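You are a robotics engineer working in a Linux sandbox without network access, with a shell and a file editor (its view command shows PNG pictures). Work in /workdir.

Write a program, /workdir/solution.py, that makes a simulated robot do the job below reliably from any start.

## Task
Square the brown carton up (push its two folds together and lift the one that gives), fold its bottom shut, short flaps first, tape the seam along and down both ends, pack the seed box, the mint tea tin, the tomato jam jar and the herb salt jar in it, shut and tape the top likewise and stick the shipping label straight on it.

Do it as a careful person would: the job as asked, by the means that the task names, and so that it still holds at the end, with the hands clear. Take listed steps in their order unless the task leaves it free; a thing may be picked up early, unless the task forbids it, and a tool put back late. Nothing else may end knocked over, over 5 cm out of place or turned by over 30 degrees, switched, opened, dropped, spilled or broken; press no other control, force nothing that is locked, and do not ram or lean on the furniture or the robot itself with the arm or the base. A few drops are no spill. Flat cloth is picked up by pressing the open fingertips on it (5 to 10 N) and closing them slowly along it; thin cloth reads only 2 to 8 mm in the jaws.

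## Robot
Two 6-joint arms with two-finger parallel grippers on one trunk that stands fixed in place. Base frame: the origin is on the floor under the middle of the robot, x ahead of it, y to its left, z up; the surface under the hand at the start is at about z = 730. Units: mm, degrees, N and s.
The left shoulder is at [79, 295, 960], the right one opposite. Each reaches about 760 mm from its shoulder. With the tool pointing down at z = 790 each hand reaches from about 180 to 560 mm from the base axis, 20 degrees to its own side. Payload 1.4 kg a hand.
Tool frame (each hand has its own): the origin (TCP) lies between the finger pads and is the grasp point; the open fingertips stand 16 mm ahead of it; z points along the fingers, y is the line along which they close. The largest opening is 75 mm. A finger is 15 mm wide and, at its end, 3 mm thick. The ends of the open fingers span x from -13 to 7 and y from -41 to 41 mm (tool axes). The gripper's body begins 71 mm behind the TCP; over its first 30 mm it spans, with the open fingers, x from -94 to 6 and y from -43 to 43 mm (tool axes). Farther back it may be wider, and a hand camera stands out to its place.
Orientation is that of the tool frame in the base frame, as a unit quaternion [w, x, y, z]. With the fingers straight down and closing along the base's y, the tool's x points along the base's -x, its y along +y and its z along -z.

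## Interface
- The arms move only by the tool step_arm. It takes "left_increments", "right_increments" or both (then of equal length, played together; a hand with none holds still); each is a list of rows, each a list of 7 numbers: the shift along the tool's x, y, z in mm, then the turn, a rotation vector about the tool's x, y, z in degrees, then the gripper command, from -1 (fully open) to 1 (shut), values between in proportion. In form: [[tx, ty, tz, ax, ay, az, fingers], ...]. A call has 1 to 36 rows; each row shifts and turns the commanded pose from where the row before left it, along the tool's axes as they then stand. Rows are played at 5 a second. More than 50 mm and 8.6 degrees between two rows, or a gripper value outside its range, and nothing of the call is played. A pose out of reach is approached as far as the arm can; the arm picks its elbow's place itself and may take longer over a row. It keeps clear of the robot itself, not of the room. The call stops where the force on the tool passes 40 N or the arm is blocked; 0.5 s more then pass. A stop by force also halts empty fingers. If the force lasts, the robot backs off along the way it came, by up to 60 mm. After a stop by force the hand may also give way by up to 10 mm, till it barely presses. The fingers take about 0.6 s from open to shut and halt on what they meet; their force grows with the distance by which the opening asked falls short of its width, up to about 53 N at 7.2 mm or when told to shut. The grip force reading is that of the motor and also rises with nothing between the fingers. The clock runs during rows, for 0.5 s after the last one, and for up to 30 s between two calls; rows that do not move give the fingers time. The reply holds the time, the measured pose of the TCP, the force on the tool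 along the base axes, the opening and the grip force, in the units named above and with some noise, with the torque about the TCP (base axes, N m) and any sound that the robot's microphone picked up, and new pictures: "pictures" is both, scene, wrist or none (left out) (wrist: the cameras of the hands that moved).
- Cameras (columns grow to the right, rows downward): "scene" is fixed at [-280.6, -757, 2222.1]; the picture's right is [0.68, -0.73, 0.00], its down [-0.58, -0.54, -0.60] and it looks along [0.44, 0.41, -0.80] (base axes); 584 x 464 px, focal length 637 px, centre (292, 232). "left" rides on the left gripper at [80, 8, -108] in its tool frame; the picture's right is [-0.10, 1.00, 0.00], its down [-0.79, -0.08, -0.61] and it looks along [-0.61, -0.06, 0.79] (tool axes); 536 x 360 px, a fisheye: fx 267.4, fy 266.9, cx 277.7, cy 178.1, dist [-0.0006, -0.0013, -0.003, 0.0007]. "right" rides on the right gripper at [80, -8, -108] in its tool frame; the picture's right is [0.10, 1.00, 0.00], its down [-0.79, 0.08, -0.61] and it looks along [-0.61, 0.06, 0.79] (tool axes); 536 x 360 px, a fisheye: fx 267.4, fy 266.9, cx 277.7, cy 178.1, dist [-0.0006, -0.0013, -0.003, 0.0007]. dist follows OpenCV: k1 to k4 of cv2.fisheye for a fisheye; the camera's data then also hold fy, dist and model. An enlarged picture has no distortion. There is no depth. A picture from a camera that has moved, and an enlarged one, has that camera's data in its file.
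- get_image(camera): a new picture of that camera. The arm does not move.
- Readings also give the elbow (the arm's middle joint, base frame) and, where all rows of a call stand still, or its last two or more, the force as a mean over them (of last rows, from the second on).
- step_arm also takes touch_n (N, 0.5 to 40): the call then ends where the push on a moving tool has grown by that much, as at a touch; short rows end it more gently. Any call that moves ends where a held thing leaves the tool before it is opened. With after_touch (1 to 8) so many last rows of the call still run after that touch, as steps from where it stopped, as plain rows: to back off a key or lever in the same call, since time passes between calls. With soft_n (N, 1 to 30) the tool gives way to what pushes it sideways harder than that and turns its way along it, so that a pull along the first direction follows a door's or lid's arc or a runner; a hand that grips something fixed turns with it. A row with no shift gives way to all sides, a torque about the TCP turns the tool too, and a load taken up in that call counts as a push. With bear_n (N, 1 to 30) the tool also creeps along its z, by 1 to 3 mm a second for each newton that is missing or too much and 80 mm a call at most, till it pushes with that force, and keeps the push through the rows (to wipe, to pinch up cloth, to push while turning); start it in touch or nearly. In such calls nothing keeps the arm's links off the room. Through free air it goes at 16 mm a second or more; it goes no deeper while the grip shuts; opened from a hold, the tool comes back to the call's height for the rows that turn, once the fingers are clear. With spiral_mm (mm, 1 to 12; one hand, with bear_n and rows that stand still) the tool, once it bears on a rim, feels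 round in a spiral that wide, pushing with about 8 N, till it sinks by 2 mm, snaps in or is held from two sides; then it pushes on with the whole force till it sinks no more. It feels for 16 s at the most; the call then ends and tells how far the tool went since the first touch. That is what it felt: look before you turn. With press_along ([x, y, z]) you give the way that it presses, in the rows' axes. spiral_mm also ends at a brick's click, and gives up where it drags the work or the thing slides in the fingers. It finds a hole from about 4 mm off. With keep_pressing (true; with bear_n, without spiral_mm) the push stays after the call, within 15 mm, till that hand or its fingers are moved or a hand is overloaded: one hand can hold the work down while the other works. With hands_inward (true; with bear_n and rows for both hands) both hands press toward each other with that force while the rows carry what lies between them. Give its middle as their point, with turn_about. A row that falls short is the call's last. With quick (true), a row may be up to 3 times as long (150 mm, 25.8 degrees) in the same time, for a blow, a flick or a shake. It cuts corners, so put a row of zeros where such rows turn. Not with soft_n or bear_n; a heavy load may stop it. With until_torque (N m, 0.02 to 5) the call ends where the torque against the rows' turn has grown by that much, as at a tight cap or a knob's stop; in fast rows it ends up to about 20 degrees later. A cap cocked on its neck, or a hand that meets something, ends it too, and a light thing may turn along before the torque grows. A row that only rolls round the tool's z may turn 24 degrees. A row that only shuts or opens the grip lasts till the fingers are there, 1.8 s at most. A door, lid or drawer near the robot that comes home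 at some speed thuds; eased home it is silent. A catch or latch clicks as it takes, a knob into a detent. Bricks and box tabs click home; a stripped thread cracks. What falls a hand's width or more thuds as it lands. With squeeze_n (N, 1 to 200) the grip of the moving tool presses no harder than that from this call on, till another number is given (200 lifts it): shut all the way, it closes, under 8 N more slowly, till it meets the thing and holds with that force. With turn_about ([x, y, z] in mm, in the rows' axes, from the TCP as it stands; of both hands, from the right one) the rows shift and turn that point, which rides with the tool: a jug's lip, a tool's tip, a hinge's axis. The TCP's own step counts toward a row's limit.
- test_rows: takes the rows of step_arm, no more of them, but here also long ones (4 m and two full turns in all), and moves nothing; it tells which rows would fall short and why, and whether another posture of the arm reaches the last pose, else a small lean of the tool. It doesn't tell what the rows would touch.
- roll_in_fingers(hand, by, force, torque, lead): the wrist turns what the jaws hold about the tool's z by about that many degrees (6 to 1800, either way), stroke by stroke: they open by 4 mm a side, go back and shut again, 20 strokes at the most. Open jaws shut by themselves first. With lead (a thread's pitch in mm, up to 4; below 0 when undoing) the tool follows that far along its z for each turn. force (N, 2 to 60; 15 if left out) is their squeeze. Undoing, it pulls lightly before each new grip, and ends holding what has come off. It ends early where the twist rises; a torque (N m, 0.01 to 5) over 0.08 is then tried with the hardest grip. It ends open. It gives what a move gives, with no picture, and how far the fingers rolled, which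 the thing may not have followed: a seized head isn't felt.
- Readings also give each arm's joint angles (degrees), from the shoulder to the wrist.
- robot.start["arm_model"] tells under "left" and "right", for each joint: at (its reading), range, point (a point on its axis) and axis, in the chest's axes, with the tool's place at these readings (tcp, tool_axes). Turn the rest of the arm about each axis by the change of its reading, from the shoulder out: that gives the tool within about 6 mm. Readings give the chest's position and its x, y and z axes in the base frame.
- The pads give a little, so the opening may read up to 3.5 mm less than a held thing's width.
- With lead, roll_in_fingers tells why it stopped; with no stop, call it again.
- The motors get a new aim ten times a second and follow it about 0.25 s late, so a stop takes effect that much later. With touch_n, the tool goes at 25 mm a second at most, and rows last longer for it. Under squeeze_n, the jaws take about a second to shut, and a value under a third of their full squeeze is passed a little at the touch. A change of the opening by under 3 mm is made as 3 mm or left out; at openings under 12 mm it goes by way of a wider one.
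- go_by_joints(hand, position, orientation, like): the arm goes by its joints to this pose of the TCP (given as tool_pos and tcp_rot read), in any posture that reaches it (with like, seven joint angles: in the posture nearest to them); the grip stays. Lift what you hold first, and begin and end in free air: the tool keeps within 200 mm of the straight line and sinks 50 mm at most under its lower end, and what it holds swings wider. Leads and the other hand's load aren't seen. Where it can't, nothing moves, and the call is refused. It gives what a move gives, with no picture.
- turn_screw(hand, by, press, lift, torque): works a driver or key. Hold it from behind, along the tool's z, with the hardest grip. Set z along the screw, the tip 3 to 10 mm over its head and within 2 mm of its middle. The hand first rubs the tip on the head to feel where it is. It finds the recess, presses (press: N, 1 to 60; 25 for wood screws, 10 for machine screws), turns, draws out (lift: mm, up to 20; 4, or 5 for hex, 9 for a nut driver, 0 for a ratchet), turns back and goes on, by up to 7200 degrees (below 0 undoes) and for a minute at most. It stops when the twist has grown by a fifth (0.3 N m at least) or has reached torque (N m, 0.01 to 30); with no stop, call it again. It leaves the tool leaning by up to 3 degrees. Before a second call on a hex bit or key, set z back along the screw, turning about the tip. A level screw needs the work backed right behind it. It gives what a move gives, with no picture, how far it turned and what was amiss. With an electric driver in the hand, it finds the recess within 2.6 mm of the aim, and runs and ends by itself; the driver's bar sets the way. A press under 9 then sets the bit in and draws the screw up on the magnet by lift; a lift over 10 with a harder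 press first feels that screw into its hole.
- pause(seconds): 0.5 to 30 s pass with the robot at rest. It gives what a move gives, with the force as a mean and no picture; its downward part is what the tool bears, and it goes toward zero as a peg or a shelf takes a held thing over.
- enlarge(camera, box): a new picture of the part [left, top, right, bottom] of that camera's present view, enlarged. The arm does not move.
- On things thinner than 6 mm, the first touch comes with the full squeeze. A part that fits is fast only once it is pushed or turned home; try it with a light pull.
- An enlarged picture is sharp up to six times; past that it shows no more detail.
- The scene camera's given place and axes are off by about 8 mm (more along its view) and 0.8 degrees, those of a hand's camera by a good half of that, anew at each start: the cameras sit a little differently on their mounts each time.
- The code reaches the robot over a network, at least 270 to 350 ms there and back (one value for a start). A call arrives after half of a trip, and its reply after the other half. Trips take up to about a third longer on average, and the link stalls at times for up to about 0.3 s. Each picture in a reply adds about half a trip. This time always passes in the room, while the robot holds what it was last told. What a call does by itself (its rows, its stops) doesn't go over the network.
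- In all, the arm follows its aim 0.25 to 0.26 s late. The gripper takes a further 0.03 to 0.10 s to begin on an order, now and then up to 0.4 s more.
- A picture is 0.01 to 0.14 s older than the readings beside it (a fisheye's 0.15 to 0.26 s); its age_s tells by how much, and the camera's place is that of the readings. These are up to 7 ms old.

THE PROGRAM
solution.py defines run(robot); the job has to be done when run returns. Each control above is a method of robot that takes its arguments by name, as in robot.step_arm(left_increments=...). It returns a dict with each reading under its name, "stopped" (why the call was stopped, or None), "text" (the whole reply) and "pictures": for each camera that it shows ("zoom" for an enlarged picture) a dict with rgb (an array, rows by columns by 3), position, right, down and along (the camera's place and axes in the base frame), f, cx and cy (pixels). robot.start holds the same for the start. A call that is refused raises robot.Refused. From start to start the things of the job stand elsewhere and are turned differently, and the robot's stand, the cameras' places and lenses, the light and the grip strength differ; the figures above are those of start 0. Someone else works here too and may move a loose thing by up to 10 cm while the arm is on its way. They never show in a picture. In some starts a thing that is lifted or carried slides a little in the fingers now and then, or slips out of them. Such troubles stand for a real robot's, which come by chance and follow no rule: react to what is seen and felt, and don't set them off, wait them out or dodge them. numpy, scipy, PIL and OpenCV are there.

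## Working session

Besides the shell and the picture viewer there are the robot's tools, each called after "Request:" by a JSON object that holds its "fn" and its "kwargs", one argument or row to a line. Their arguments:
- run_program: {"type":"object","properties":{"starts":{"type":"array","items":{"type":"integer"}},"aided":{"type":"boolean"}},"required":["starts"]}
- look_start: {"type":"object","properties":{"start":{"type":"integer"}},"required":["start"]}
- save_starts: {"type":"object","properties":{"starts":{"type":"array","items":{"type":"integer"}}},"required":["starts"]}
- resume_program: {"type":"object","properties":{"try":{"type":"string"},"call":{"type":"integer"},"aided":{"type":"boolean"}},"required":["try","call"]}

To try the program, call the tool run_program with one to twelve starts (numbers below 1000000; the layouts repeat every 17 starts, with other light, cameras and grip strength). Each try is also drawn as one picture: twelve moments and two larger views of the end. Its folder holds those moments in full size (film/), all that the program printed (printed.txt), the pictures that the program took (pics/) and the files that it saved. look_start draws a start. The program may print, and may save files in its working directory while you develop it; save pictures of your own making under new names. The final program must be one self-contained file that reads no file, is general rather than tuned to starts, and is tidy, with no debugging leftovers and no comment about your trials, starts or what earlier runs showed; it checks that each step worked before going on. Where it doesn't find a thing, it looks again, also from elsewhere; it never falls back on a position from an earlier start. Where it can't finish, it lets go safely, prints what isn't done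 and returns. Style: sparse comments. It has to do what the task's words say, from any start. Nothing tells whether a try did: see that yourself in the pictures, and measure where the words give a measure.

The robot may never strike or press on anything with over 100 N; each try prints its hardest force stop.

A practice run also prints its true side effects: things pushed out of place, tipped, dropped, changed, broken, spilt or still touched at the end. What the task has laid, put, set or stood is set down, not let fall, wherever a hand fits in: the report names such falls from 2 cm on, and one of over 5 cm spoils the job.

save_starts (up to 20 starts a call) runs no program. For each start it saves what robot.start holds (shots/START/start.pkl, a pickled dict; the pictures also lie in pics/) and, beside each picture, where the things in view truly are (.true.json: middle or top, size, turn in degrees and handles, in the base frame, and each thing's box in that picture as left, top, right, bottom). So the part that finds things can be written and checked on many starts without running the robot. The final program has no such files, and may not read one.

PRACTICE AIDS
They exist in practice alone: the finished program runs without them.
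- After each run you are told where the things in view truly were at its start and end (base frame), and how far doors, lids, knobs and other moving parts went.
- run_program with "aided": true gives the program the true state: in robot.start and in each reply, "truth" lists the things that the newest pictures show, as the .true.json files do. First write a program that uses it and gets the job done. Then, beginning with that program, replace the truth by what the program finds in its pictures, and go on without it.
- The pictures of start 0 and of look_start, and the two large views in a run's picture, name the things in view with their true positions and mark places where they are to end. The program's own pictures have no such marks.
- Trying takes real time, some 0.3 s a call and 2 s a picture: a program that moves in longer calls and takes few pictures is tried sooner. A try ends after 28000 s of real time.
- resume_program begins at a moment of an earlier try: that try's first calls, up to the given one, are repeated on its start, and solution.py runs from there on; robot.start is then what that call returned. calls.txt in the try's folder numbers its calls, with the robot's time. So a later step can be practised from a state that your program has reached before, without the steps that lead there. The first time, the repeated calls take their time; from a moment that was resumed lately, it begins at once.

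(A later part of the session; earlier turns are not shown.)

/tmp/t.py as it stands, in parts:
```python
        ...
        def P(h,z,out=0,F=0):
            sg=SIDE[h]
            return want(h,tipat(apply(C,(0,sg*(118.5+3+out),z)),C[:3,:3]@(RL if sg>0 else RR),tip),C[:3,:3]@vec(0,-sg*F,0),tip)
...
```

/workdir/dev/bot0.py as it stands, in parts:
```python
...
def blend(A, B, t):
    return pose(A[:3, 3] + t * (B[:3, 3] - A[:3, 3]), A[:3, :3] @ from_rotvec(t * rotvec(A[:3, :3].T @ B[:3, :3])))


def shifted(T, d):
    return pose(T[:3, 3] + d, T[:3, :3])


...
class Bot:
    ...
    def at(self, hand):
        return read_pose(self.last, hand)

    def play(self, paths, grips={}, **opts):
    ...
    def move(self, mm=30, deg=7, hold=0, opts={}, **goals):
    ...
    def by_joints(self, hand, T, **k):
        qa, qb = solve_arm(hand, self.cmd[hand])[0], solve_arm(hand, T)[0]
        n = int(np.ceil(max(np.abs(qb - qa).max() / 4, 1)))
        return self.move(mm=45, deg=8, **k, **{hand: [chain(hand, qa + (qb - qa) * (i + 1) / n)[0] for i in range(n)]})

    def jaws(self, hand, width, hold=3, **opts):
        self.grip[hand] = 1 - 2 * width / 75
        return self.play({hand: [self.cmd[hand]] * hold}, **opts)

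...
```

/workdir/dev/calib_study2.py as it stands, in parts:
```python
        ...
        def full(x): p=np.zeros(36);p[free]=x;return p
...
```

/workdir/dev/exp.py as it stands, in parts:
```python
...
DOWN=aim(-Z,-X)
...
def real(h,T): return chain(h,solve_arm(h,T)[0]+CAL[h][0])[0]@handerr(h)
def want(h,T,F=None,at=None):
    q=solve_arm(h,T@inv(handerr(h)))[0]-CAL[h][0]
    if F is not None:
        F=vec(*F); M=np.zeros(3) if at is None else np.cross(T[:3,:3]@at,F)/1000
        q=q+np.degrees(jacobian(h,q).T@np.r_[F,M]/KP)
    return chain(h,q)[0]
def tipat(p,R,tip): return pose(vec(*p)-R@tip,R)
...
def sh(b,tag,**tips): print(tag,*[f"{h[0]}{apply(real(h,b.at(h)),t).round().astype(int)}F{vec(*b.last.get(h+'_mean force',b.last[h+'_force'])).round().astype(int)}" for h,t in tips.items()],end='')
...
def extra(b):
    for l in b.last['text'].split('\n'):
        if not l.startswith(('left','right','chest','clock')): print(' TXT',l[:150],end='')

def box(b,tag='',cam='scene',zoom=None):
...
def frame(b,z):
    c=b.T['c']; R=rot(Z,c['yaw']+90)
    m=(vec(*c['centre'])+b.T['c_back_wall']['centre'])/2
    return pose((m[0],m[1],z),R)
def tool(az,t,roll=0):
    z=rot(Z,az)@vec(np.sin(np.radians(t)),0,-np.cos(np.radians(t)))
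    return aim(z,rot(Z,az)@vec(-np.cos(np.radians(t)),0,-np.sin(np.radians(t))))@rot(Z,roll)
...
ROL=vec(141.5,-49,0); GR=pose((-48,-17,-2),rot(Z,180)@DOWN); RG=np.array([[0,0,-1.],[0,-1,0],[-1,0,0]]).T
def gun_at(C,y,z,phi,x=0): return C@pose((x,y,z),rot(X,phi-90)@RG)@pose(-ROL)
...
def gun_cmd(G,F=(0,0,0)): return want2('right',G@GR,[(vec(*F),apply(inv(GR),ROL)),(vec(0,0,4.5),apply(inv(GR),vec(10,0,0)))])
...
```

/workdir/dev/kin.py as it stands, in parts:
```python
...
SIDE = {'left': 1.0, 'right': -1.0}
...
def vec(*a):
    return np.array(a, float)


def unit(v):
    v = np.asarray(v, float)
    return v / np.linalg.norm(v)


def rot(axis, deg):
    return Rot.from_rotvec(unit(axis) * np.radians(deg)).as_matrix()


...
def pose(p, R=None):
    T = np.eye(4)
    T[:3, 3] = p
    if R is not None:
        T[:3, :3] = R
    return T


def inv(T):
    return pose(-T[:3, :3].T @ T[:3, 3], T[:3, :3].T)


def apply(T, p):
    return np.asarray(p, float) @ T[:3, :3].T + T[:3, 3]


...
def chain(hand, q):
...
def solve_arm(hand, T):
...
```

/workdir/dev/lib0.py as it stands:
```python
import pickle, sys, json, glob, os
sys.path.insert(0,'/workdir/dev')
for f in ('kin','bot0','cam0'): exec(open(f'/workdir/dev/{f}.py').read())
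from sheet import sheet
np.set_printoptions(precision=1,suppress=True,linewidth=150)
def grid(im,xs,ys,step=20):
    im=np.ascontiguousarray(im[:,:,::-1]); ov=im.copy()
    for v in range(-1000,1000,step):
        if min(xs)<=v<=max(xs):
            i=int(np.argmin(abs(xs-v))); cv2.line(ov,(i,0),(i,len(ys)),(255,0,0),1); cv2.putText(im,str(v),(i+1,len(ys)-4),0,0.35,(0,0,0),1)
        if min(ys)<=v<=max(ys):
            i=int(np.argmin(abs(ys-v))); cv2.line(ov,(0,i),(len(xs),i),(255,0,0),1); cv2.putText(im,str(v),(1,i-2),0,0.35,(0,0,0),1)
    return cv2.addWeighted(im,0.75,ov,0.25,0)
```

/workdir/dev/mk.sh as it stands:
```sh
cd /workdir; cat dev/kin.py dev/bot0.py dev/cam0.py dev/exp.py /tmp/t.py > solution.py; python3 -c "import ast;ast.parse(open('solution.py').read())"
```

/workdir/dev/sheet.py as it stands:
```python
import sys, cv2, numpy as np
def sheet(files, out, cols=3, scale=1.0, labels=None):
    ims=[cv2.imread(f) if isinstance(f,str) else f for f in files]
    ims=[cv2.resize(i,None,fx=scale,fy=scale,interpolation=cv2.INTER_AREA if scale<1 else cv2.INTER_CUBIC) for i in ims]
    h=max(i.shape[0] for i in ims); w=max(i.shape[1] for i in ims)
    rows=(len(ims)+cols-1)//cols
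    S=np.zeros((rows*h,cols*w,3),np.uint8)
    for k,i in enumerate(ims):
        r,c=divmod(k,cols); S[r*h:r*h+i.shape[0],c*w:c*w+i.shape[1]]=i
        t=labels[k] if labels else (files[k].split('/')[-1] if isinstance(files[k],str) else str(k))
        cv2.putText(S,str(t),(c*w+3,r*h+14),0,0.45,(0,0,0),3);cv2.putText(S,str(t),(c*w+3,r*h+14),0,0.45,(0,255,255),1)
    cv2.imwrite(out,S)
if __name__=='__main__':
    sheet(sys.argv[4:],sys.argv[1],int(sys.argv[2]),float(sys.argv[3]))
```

```bash
cd /workdir
cat >> dev/exp.py <<'EOF'
def seg(a,b,r,n=None):
    n=n or int(np.linalg.norm(np.subtract(b,a))/25)+2
    return np.c_[np.linspace(a,b,n),np.full(n,r)]
HAND=np.vstack([seg((0,0,10),(-5,0,-20),9),seg((-15,0,-40),(-75,0,-62),26),seg((-10,22,-76),(-75,22,-76),22),seg((-10,-22,-76),(-75,-22,-76),22),seg((-44,0,-95),(-44,0,-166),32),seg((-20,0,-135),(87,0,-120),8),[[87,0,-120,17]]])
GUN=np.vstack([seg((-145,-17,0),(-20,-17,0),18),[[35,9,0,58]],seg((70,-35,0),(135,-42,0),30)])
def balls(T,B): return np.c_[apply(T,B[:,:3]),B[:,3]]
def arm_balls(h,T):
    q,m=solve_arm(h,T); J=chain(h,q)[1]; P=[p for p,a in J]
    d=P[3]-P[2]; u=rot(J[2][1],13.76)@unit(d)
    return np.vstack([seg(P[1],P[2],40),seg(P[2],P[3]-u*215,45),seg(P[3]-u*215,P[3],38),seg(P[3],P[4],40),seg(P[4]-J[4][1]*30,P[4]+J[4][1]*30,34),balls(T,HAND)]),m
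def clear(A,B): return (np.linalg.norm(A[:,None,:3]-B[None,:,:3],axis=2)-A[:,None,3]-B[None,:,3]).min()
EOF
cat > /tmp/a.py <<'EOF'
exec(open('/workdir/dev/lib0.py').read()); exec(open('/workdir/dev/exp.py').read())
import itertools
tip=vec(0,0,16)
for yaw in (0,15,30,45,60,90):
  for cx,cy in ((400,-167),(460,-167),(460,-80),(520,-120)):
    C=pose((cx,cy,914.5),rot(Z,yaw)); R=[];mr=99
    for y,z,p in((0,12,90),(60,12,65),(110,12,42),(130,0,40),(130,-65,40),(135,-62,62)):
        G=gun_at(C,y,z,p); A,m=arm_balls('right',G@GR); mr=min(mr,m); R+=[A,balls(G,GUN)]
    mn=min(solve_arm('right',gun_at(C,-135,z,p)@GR)[1] for z,p in((-60,115),(12,110)))
    R=np.vstack(R); best=(-99,)
    if mr>0:
      for x,y,az,t,ro in itertools.product((65,),(-40,30,100),range(-180,-80,15),(30,45,60,75),(-90,0,90)):
        T=tipat(apply(C,(x,y,0)),C[:3,:3]@tool(az,t,ro),tip)
        if solve_arm('left',T)[1]<4: continue
        A,m=arm_balls('left',T)
        if balls(T,HAND)[3:,2].min()<925: continue
        c=clear(A[A[:,3]>9],R)
        if c>best[0]: best=(round(c),x,y,az,t,ro,round(m))
    print(yaw,cx,cy,'ikR',round(mr),'near',round(mn),best)
EOF
time python3 /tmp/a.py
```

```text
0 400 -167 ikR 21 near 16 (-29, 65, 100, -90, 45, 0, 25)
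0 460 -167 ikR 27 near 26 (-49, 65, 100, -90, 60, -90, 7)
0 460 -80 ikR 16 near 20 (-47, 65, 100, -90, 45, 0, 13)
0 520 -120 ikR 19 near 32 (-99,)
15 400 -167 ikR 29 near 32 (-20, 65, 100, -120, 45, 0, 21)
15 460 -167 ikR 32 near 34 (-29, 65, 100, -90, 45, 0, 29)
15 460 -80 ikR 33 near 32 (-22, 65, 100, -105, 45, 0, 27)
15 520 -120 ikR 41 near 37 (-29, 65, 100, -90, 45, 0, 13)
30 400 -167 ikR 24 near 30 (31, 65, 100, -135, 60, -90, 30)
30 460 -167 ikR 25 near 34 (13, 65, 100, -120, 60, -90, 35)
30 460 -80 ikR 32 near 38 (7, 65, 100, -120, 60, -90, 30)
30 520 -120 ikR 30 near 42 (-4, 65, 100, -120, 60, -90, 12)
45 400 -167 ikR 13 near 21 (51, 65, 30, -150, 60, -90, 18)
45 460 -167 ikR 16 near 23 (37, 65, 100, -150, 60, -90, 19)
45 460 -80 ikR 24 near 33 (37, 65, 100, -150, 60, -90, 22)
45 520 -120 ikR 23 near 24 (31, 65, 100, -135, 60, -90, 27)
60 400 -167 ikR -2 near 12 (-99,)
60 460 -167 ikR 0 near 14 (51, 65, 30, -150, 60, -90, 31)
60 460 -80 ikR 15 near 22 (63, 65, 30, -165, 60, -90, 6)
60 520 -120 ikR 13 near -8 (51, 65, 30, -150, 60, -90, 9)
90 400 -167 ikR -79 near -94 (-99,)
90 460 -167 ikR -101 near -104 (-99,)
90 460 -80 ikR -3 near -32 (-99,)
90 520 -120 ikR 0 near -60 (-99,)
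real	0m3.641s
user	0m3.320s
sys	0m0.356s
```

```bash
cd /workdir
cat > /tmp/t.py <<'EOF'
FROM='045_start4'
def main(b):
    tip=vec(0,0,16); rol=apply(inv(GR),ROL); B=[150,60,420,330]; k=dict(left=tip,right=tip)
    G0=pose((444,-550,759),rot(Z,5)); T=G0@GR@pose((0,0,0),rot(Z,-22))
    def s(tag,cam='scene',zoom=B,**k):
        sh(b,tag,**(k or dict(right=rol)));extra(b);r=b.robot.enlarge(camera=cam,box=zoom) if zoom else b.robot.get_image(camera=cam)
        T={t['name']:t for t in r['truth']}; b.T={**getattr(b,'T',{}),**{n.replace('brown carton','c').replace(' flap','').replace(' ','_'):t for n,t in T.items()}}
        print(*[f"{n[13:14]}{vec(*t['centre']).astype(int)}{t.get('tilt','')}" for n,t in T.items() if n in('brown carton left wall','brown carton')])
    def P(h,C,x,z,out=0,F=0):
        sg=SIDE[h]; R=rot(X,-sg*(45 if sg>0 else 36))@rot(Y,-22)@DOWN; c=vec(7,-3*sg,16)
        return want(h,tipat(apply(C,(x,sg*(118.5+out),z)),C[:3,:3]@R,c),C[:3,:3]@vec(0,-sg*F,0),c)
    def both(*A,mm=10,hold=0): b.move(mm=mm,deg=5,hold=hold,**{h:[P(h,*a) for a in A] for h in SIDE})
    b.move(left=shifted(b.cmd['left'],vec(0,10,70)),right=shifted(b.cmd['right'],vec(0,-40,10)),mm=10)
    b.grip['left']=b.grip['right']=1
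    b.move(left=shifted(b.cmd['left'],vec(0,130,0)))
    C=pose((401,-167,0),rot(Z,7.5)); D=pose((400,-167,0),rot(Z,36))
    b.by_joints('right',P('right',C,0,960,70))
    both((C,0,880,40),mm=25);both((C,0,875,0),hold=1);both((C,0,875,0,10),hold=1)
    both((C,0,885,0,10),(blend(C,D,.5),0,885,0,10),(D,0,885,0,10),(D,0,875,0,10),(D,0,875,0),(D,0,885,30))
    b.grip['right']=-1; b.grip['left']=1-2*60/75
    b.move(right=want('right',pose((450,-400,960),DOWN)),left=shifted(b.cmd['left'],vec(-20,30,90)))
    s('turned',zoom=None);C=frame(b,914.5); print(C[:3,3],b.T['c']['yaw']+90)
    c=vec(7,0,16); Q=lambda z,F=None: want('left',tipat(apply(C,(0,70,z)),C[:3,:3]@tool(-90,32),c),F,c)
    b.move(left=Q(70));b.move(left=Q(25),mm=8)
    b.grip['left']=1-2*40/75
    b.move(left=[Q(10,(0,0,-10)),Q(0,(0,0,-21))],mm=6,hold=2);s('shut',left=tip);print(b.T['c_back_bottom']['now'],b.T['c_front_bottom']['now'])
    b.by_joints('right',want('right',shifted(T,vec(0,0,200))))
    b.move(right=[want('right',shifted(T,vec(0,0,40))),want('right',T)],mm=20,hold=2)
    b.play({'right':[b.cmd['right']]*9},grips={'right':[-.6,-.3,-.1,.1,.3,.6,1]});print(b.last['right_width'])
    G=T@inv(GR)
    b.move(right=[gun_cmd(shifted(G,vec(0,0,40))),gun_cmd(shifted(G,vec(20,20,200)))],mm=25)
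    b.by_joints('right',gun_cmd(gun_at(C,-210,-10,110)))
    if b.last['right_width']<15: print('dropped'); return
    def go(*P,F=(0,0,0),mm=5,hold=2): b.move(right=[gun_cmd(gun_at(C,*p),C[:3,:3]@F) for p in P],mm=mm,deg=4,hold=hold)
    go((-150,-55,120),mm=15)
    go((-130.5,-55,120),hold=0);go((-130.5,-55,120),F=(0,6,0))
    go((-130.5,-5,115),F=(0,5,0),hold=0,mm=8)
    b.move(right=[gun_cmd(gun_at(C,-118.5-12*np.cos(a),12*np.sin(a),115-a*10),C[:3,:3]@vec(0,5*np.cos(a),-5*np.sin(a))) for a in np.radians([0,20,45,70,90])],mm=4)
    go((-80,12,95),(-30,12,90),F=(0,0,-5),mm=10,hold=0);s('mid')
    b.move(left=Q(45),right=gun_cmd(gun_at(C,-30,12,90),(0,0,-9)),mm=12)
    b.grip['left']=1; c=vec(0,3,16)
    S=lambda z,F=None: want('left',tipat(apply(C,(64,70,z)),C[:3,:3]@tool(-140,52,-90),tip),F,tip)
    b.move(left=S(40));b.move(left=S(2),mm=10,hold=1)
    b.move(left=S(2,(0,0,-14)),right=gun_cmd(gun_at(C,-30,12,90),(0,0,-5)),mm=8,hold=1);s('pin',left=tip,right=rol)
    go((40,12,70),(100,12,38),F=(0,3,-5),mm=10);s('edge')
    z0=apply(real('right',b.at('right')),rol)[2]
    for y in range(108,150,6):
        go((y,12,38),F=(0,3,-5)); print(y,apply(inv(C),apply(real('right',b.at('right')),rol)),end='');extra(b);print()
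        if apply(real('right',b.at('right')),rol)[2]<z0-5: break
    go((130,-8,38),F=(0,-4,-3));s('wall')
    go((130,-58,38),F=(0,-5,-3));s('down')
    go((130,-58,54),F=(0,-5,-3));s('54')
    go((134,-58,68),F=(0,-3,-3));s('68')
    go((165,-50,64),(165,40,80),mm=15,hold=0);s('away')
    b.move(right=gun_cmd(gun_at(C,-210,40,110)),left=[S(30),S(60)])
    b.grip['left']=-1;b.move(left=want('left',pose(apply(C,(0,290,10)),C[:3,:3]@tool(-90,35))),hold=2); s('far','left',None)
    b.by_joints('right',gun_cmd(shifted(G,vec(20,20,200))))
    b.move(right=[gun_cmd(shifted(G,vec(0,0,30))),gun_cmd(shifted(G,vec(0,0,-1)))],mm=20,hold=2)
    b.jaws('right',60,hold=4)
    b.move(right=want('right',shifted(T,vec(0,0,160))));s('gun',zoom=None)
    C=frame(b,0); b.grip['left']=b.grip['right']=1; D=pose((400,-150,0),rot(Z,5)); M=blend(C,D,.5)
    b.by_joints('right',P('right',C,-50,900,60)); b.by_joints('left',P('left',C,-50,900,60))
    both((C,-50,849,20),(C,-50,849,0),hold=1);both((C,-50,849,0,11),hold=2);s('sq',**k)
    both((C,-35,885,0,11),(M,-15,915,0,11),(D,-5,930,0,11),hold=1);s('up',**k)
    both((D,-5,863,0,11),hold=2);s('dn',**k)
    both((D,-5,863,0),(D,-5,863,20),(D,-27,813,20));s('rel',**k)
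    both((D,-27,813,0),hold=1);both((D,-27,813,0,11),hold=2)
    both((D,-15,845,0,11),(D,0,868,0,11),hold=1);s('up',**k)
    both((D,0,824,0,11),hold=2);s('dn',**k)
    both((D,0,824,0),(D,0,825,25),(D,0,900,60));box(b)
EOF
sh dev/mk.sh; python3 dev/dry.py 045_start4 103
```

```text
IK! right (array([-10.2,  59.9,  39.3,  90.8,  49.9, -46.9]), np.float64(-2.8390942491930105)) | IK problems: 1
```

```bash
cd /workdir; python3 - <<'EOF'
s=open('/tmp/t.py').read()
s=s.replace("C=frame(b,914.5); print","C=frame(b,914.5) if b.last['text'] else shifted(D,vec(0,0,914.5)); print").replace("    C=frame(b,0); b.grip","    C=frame(b,0) if b.last['text'] else D; b.grip")
s=s.replace("(45 if sg>0 else 36))@rot(Y,-22)","(45 if sg>0 else 32))@rot(Y,-25)")
open('/tmp/t.py','w').write(s)
EOF
sh dev/mk.sh; python3 dev/dry.py 045_start4 103
```

```text
 | IK problems: 0
```

Request:
{"fn": "resume_program", "kwargs": {
  "try": "runs/045_start4",
  "call": 103,
  "aided": true
}}

```text
start 4: the program crashed; ended at 334 s after 54 calls; force stops 0; side effects: none; picture: runs/054_start4/film.png
truly, at the start (base frame, mm): brown carton middle [410.0, -137.0, 732.0], turned -90.0 degrees; seed box middle [415.0, 60.0, 745.0], turned -82.0 degrees; brown carton inside top [365.0, -137.0, 813.0], turned -90.0 degrees; mint tea tin middle [280.0, 249.0, 762.0], turned 134.0 degrees; tomato jam jar middle [281.0, 71.0, 761.0], turned -89.0 degrees; herb salt jar middle [371.0, 170.0, 759.0], turned 123.0 degrees; shipping label middle [545.0, 128.0, 805.0], turned -90.0 degrees; brown carton left bottom flap middle [323.0, -102.0, 738.0], turned to 0.0 degrees (shut 90.0, open 0.0); brown carton front bottom flap middle [319.0, -137.0, 732.0], turned to 0.0 degrees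 (shut 90.0, open 0.0); brown carton left wall middle [410.0, -102.0, 738.0], turned to 2.0 degrees (shut 90.0, open 0.0); brown carton back bottom flap middle [319.0, -297.0, 741.0], turned to 0.0 degrees (shut 90.0, open 0.0); brown carton left top flap middle [497.0, -102.0, 738.0], turned to 0.0 degrees (shut 90.0, open 0.0); brown carton back wall middle [410.0, -297.0, 741.0], turned to 178.0 degrees (shut 90.0, open 0.0); brown carton front top flap middle [501.0, -137.0, 732.0], turned to 0.0 degrees (shut 90.0, open 0.0); brown carton right bottom flap middle [323.0, -332.0, 735.0], turned to -0.0 degrees (shut 90.0, open 0.0); brown carton right wall middle [410.0, -332.0, 735.0], turned to 2.0 degrees (shut 90.0, open 0.0)
truly, at the end (base frame, mm): brown carton middle [347.0, -221.0, 861.0], turned -49.0 degrees; seed box middle [415.0, 60.0, 745.0], turned -82.0 degrees; brown carton inside top [409.0, -167.0, 906.0], turned -49.0 degrees; mint tea tin middle [280.0, 249.0, 762.0], turned 134.0 degrees; tomato jam jar middle [281.0, 71.0, 761.0], turned -89.0 degrees; herb salt jar middle [371.0, 170.0, 759.0], turned 123.0 degrees; shipping label middle [545.0, 128.0, 805.0], turned -90.0 degrees; brown carton right wall middle [486.0, -256.0, 861.0], turned to 89.9 degrees (shut 90.0, open 0.0); brown carton left wall middle [333.0, -79.0, 861.0], turned to 89.9 degrees (shut 90.0, open 0.0); red tape gun middle [440.0, -531.0, 759.0], turned 27.0 degrees; brown carton right bottom flap middle [459.0, -225.0, 908.0], turned to 89.9 degrees (shut 90.0, open 0.0); brown carton left bottom flap middle [359.0, -110.0, 908.0], turned to 89.9 degrees (shut 90.0, open 0.0); brown carton right top flap middle [485.0, -256.0, 774.0], turned to 0.2 degrees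 (shut 90.0, open 0.0); brown carton left top flap middle [333.0, -79.0, 774.0], turned to 0.0 degrees (shut 90.0, open 0.0); brown carton front bottom flap middle [378.0, -194.0, 912.0], turned to 90.2 degrees (shut 90.0, open 0.0); brown carton front top flap middle [348.0, -221.0, 770.0], turned to 0.9 degrees (shut 90.0, open 0.0)
truly, parts that move: brown carton left bottom flap turns from 90 (shut) to 0 (open) degrees: 0 at the start, 0 to 90 on the way, 89.9 at the end; brown carton front bottom flap turns from 90 (shut) to 0 (open) degrees: 0 at the start, 0 to 90.3 on the way, 90.2 at the end; brown carton left wall turns from 90 (shut) to 0 (open) degrees: 2 at the start, 2 to 90.5 on the way, 89.9 at the end; brown carton back bottom flap turns from 90 (shut) to 0 (open) degrees: 0 at the start, 0 to 90.3 on the way, 90.2 at the end; brown carton left top flap turns from 90 (shut) to 0 (open) degrees: 0 at the start, 0 to 0 on the way, 0 at the end; brown carton back wall turns from 90 (shut) to 0 (open) degrees: 178 at the start, 89.5 to 178 on the way, 90.1 at the end; brown carton front top flap turns from 90 (shut) to 0 (open) degrees: 0 at the start, 0 to 2.3 on the way, 0.9 at the end; brown carton right bottom flap turns from 90 (shut) to 0 (open) degrees: -0 at the start, -0 to 90 on the way, 89.9 at the end
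 2] TXT heard: rip, snap, rip[ 334 -217  861]90 l[327 -74 861]
pin l[408 -69 910]F[ 1  0 10] r[ 420 -191  925]F[-1  1  1][ 334 -216  861]90 l[327 -74 861]
edge r[338 -70 925]F[ 1 -2  3] TXT heard: rip, rip, rip, rip, rip[ 334 -216  861]90 l[327 -74 861]
108 [ 10.  120.2  10.5]
114 [  5.3 143.3 -11.7]
wall r[316 -62 897]F[-1  2 -3][ 334 -216  861]90 l[328 -74 861]
down r[318 -65 849]F[-2  3 -2] TXT heard: rip[ 339 -218  861]90 l[329 -76 861]
54 r[322 -66 855]F[-4  6 -3] TXT heard: snap[ 345 -221  861]90 l[331 -79 861]
68 r[323 -54 864]F[-4  5  1][ 347 -221  861]90 l[332 -80 861]
away r[303 -40 953]F[ 0  0 -6][ 347 -221  861]90 l[332 -80 861]
far r[ 531 -334  955]F[-4  2 -5][ 347 -221  861]90 l[333 -79 861]
gun r[ 587 -517  919]F[ 1  0 -1][ 347 -221  861]90 l[333 -79 861]
IK! right (array([-15. ,  69.6,  15.2, 106.8,  52.1, -57. ]), np.float64(-18.79192981840579))
REACH righ joint 4 at its end (1 is at the shoulder); short by 3.0 mm and 2.0 degrees)
Traceback (most recent call last):
  File "solution.py", line 260, in run
    try: main(b)
         ~~~~^^^
  File "solution.py", line 404, in main
    b.by_joints('right',P('right',C,-50,900,60)); b.by_joints('left',P('left',C,-50,900,60))
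    ~~~~~~~~~~~^^^^^^^^^^^^^^^^^^^^^^^^^^^^^^^^^
  File "solution.py", line 166, in by_joints
    return self.move(mm=45, deg=8, **k, **{hand: [chain(hand, qa + (qb - qa) * (i + 1) / n)[0] for i in range(n)]})
           ~~~~~~~~~^^^^^^^^^^^^^^^^^^^^^^^^^^^^^^^^^^^^^^^^^^^^^^^^^^^^^^^^^^^^^^^^^^^^^^^^^^^^^^^^^^^^^^^^^^^^^^^
  File "solution.py", line 161, in move
    return self.play({h: p + [p[-1]] * hold for h, p in paths.items()}, **opts)
           ~~~~~~~~~^^^^^^^^^^^^^^^^^^^^^^^^^^^^^^^^^^^^^^^^^^^^^^^^^^^^^^^^^^^
  File "solution.py", line 141, in play
    self.last = self.robot.step_arm(**rows, **opts)
                ~~~~~~~~~~~~~~~~~~~^^^^^^^^^^^^^^^^
  File "solution.py", line 253, in f
    r=getattr(s.r,n)(**k); s.L.append((n,{**{h:T.copy() for h,T in s.b.cmd.items()},'grip':dict(s.b.grip)},r)); return r
Refused: row 1 steps farther than a row can; nothing moved
```

```bash
cd /workdir; head -12 runs/054_start4/printed.txt; python3 dev/sheet.py dev/v/a.png 4 0.75 $(ls runs/054_start4/pics/*zoom.png | sed -n '1,3p;6,9p') $(ls runs/054_start4/pics/*left.png)
```

```text
resumed 192.4 192.4
turned r[ 266 -369  959]F[-5  1 -1][ 334 -216  861]90 l[328 -73 861]
[ 399.  -166.   914.5] 38.0
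shut l[ 359 -112  913]F[-1  2 18][ 334 -216  861]90 l[327 -74 861]
90.2 90.3
21.8
mid r[ 420 -190  926]F[2 0 2] TXT heard: rip, snap, rip[ 334 -217  861]90 l[327 -74 861]
pin l[408 -69 910]F[ 1  0 10] r[ 420 -191  925]F[-1  1  1][ 334 -216  861]90 l[327 -74 861]
edge r[338 -70 925]F[ 1 -2  3] TXT heard: rip, rip, rip, rip, rip[ 334 -216  861]90 l[327 -74 861]
108 [ 10.  120.2  10.5]
114 [  5.3 143.3 -11.7]
wall r[316 -62 897]F[-1  2 -3][ 334 -216  861]90 l[328 -74 861]
```

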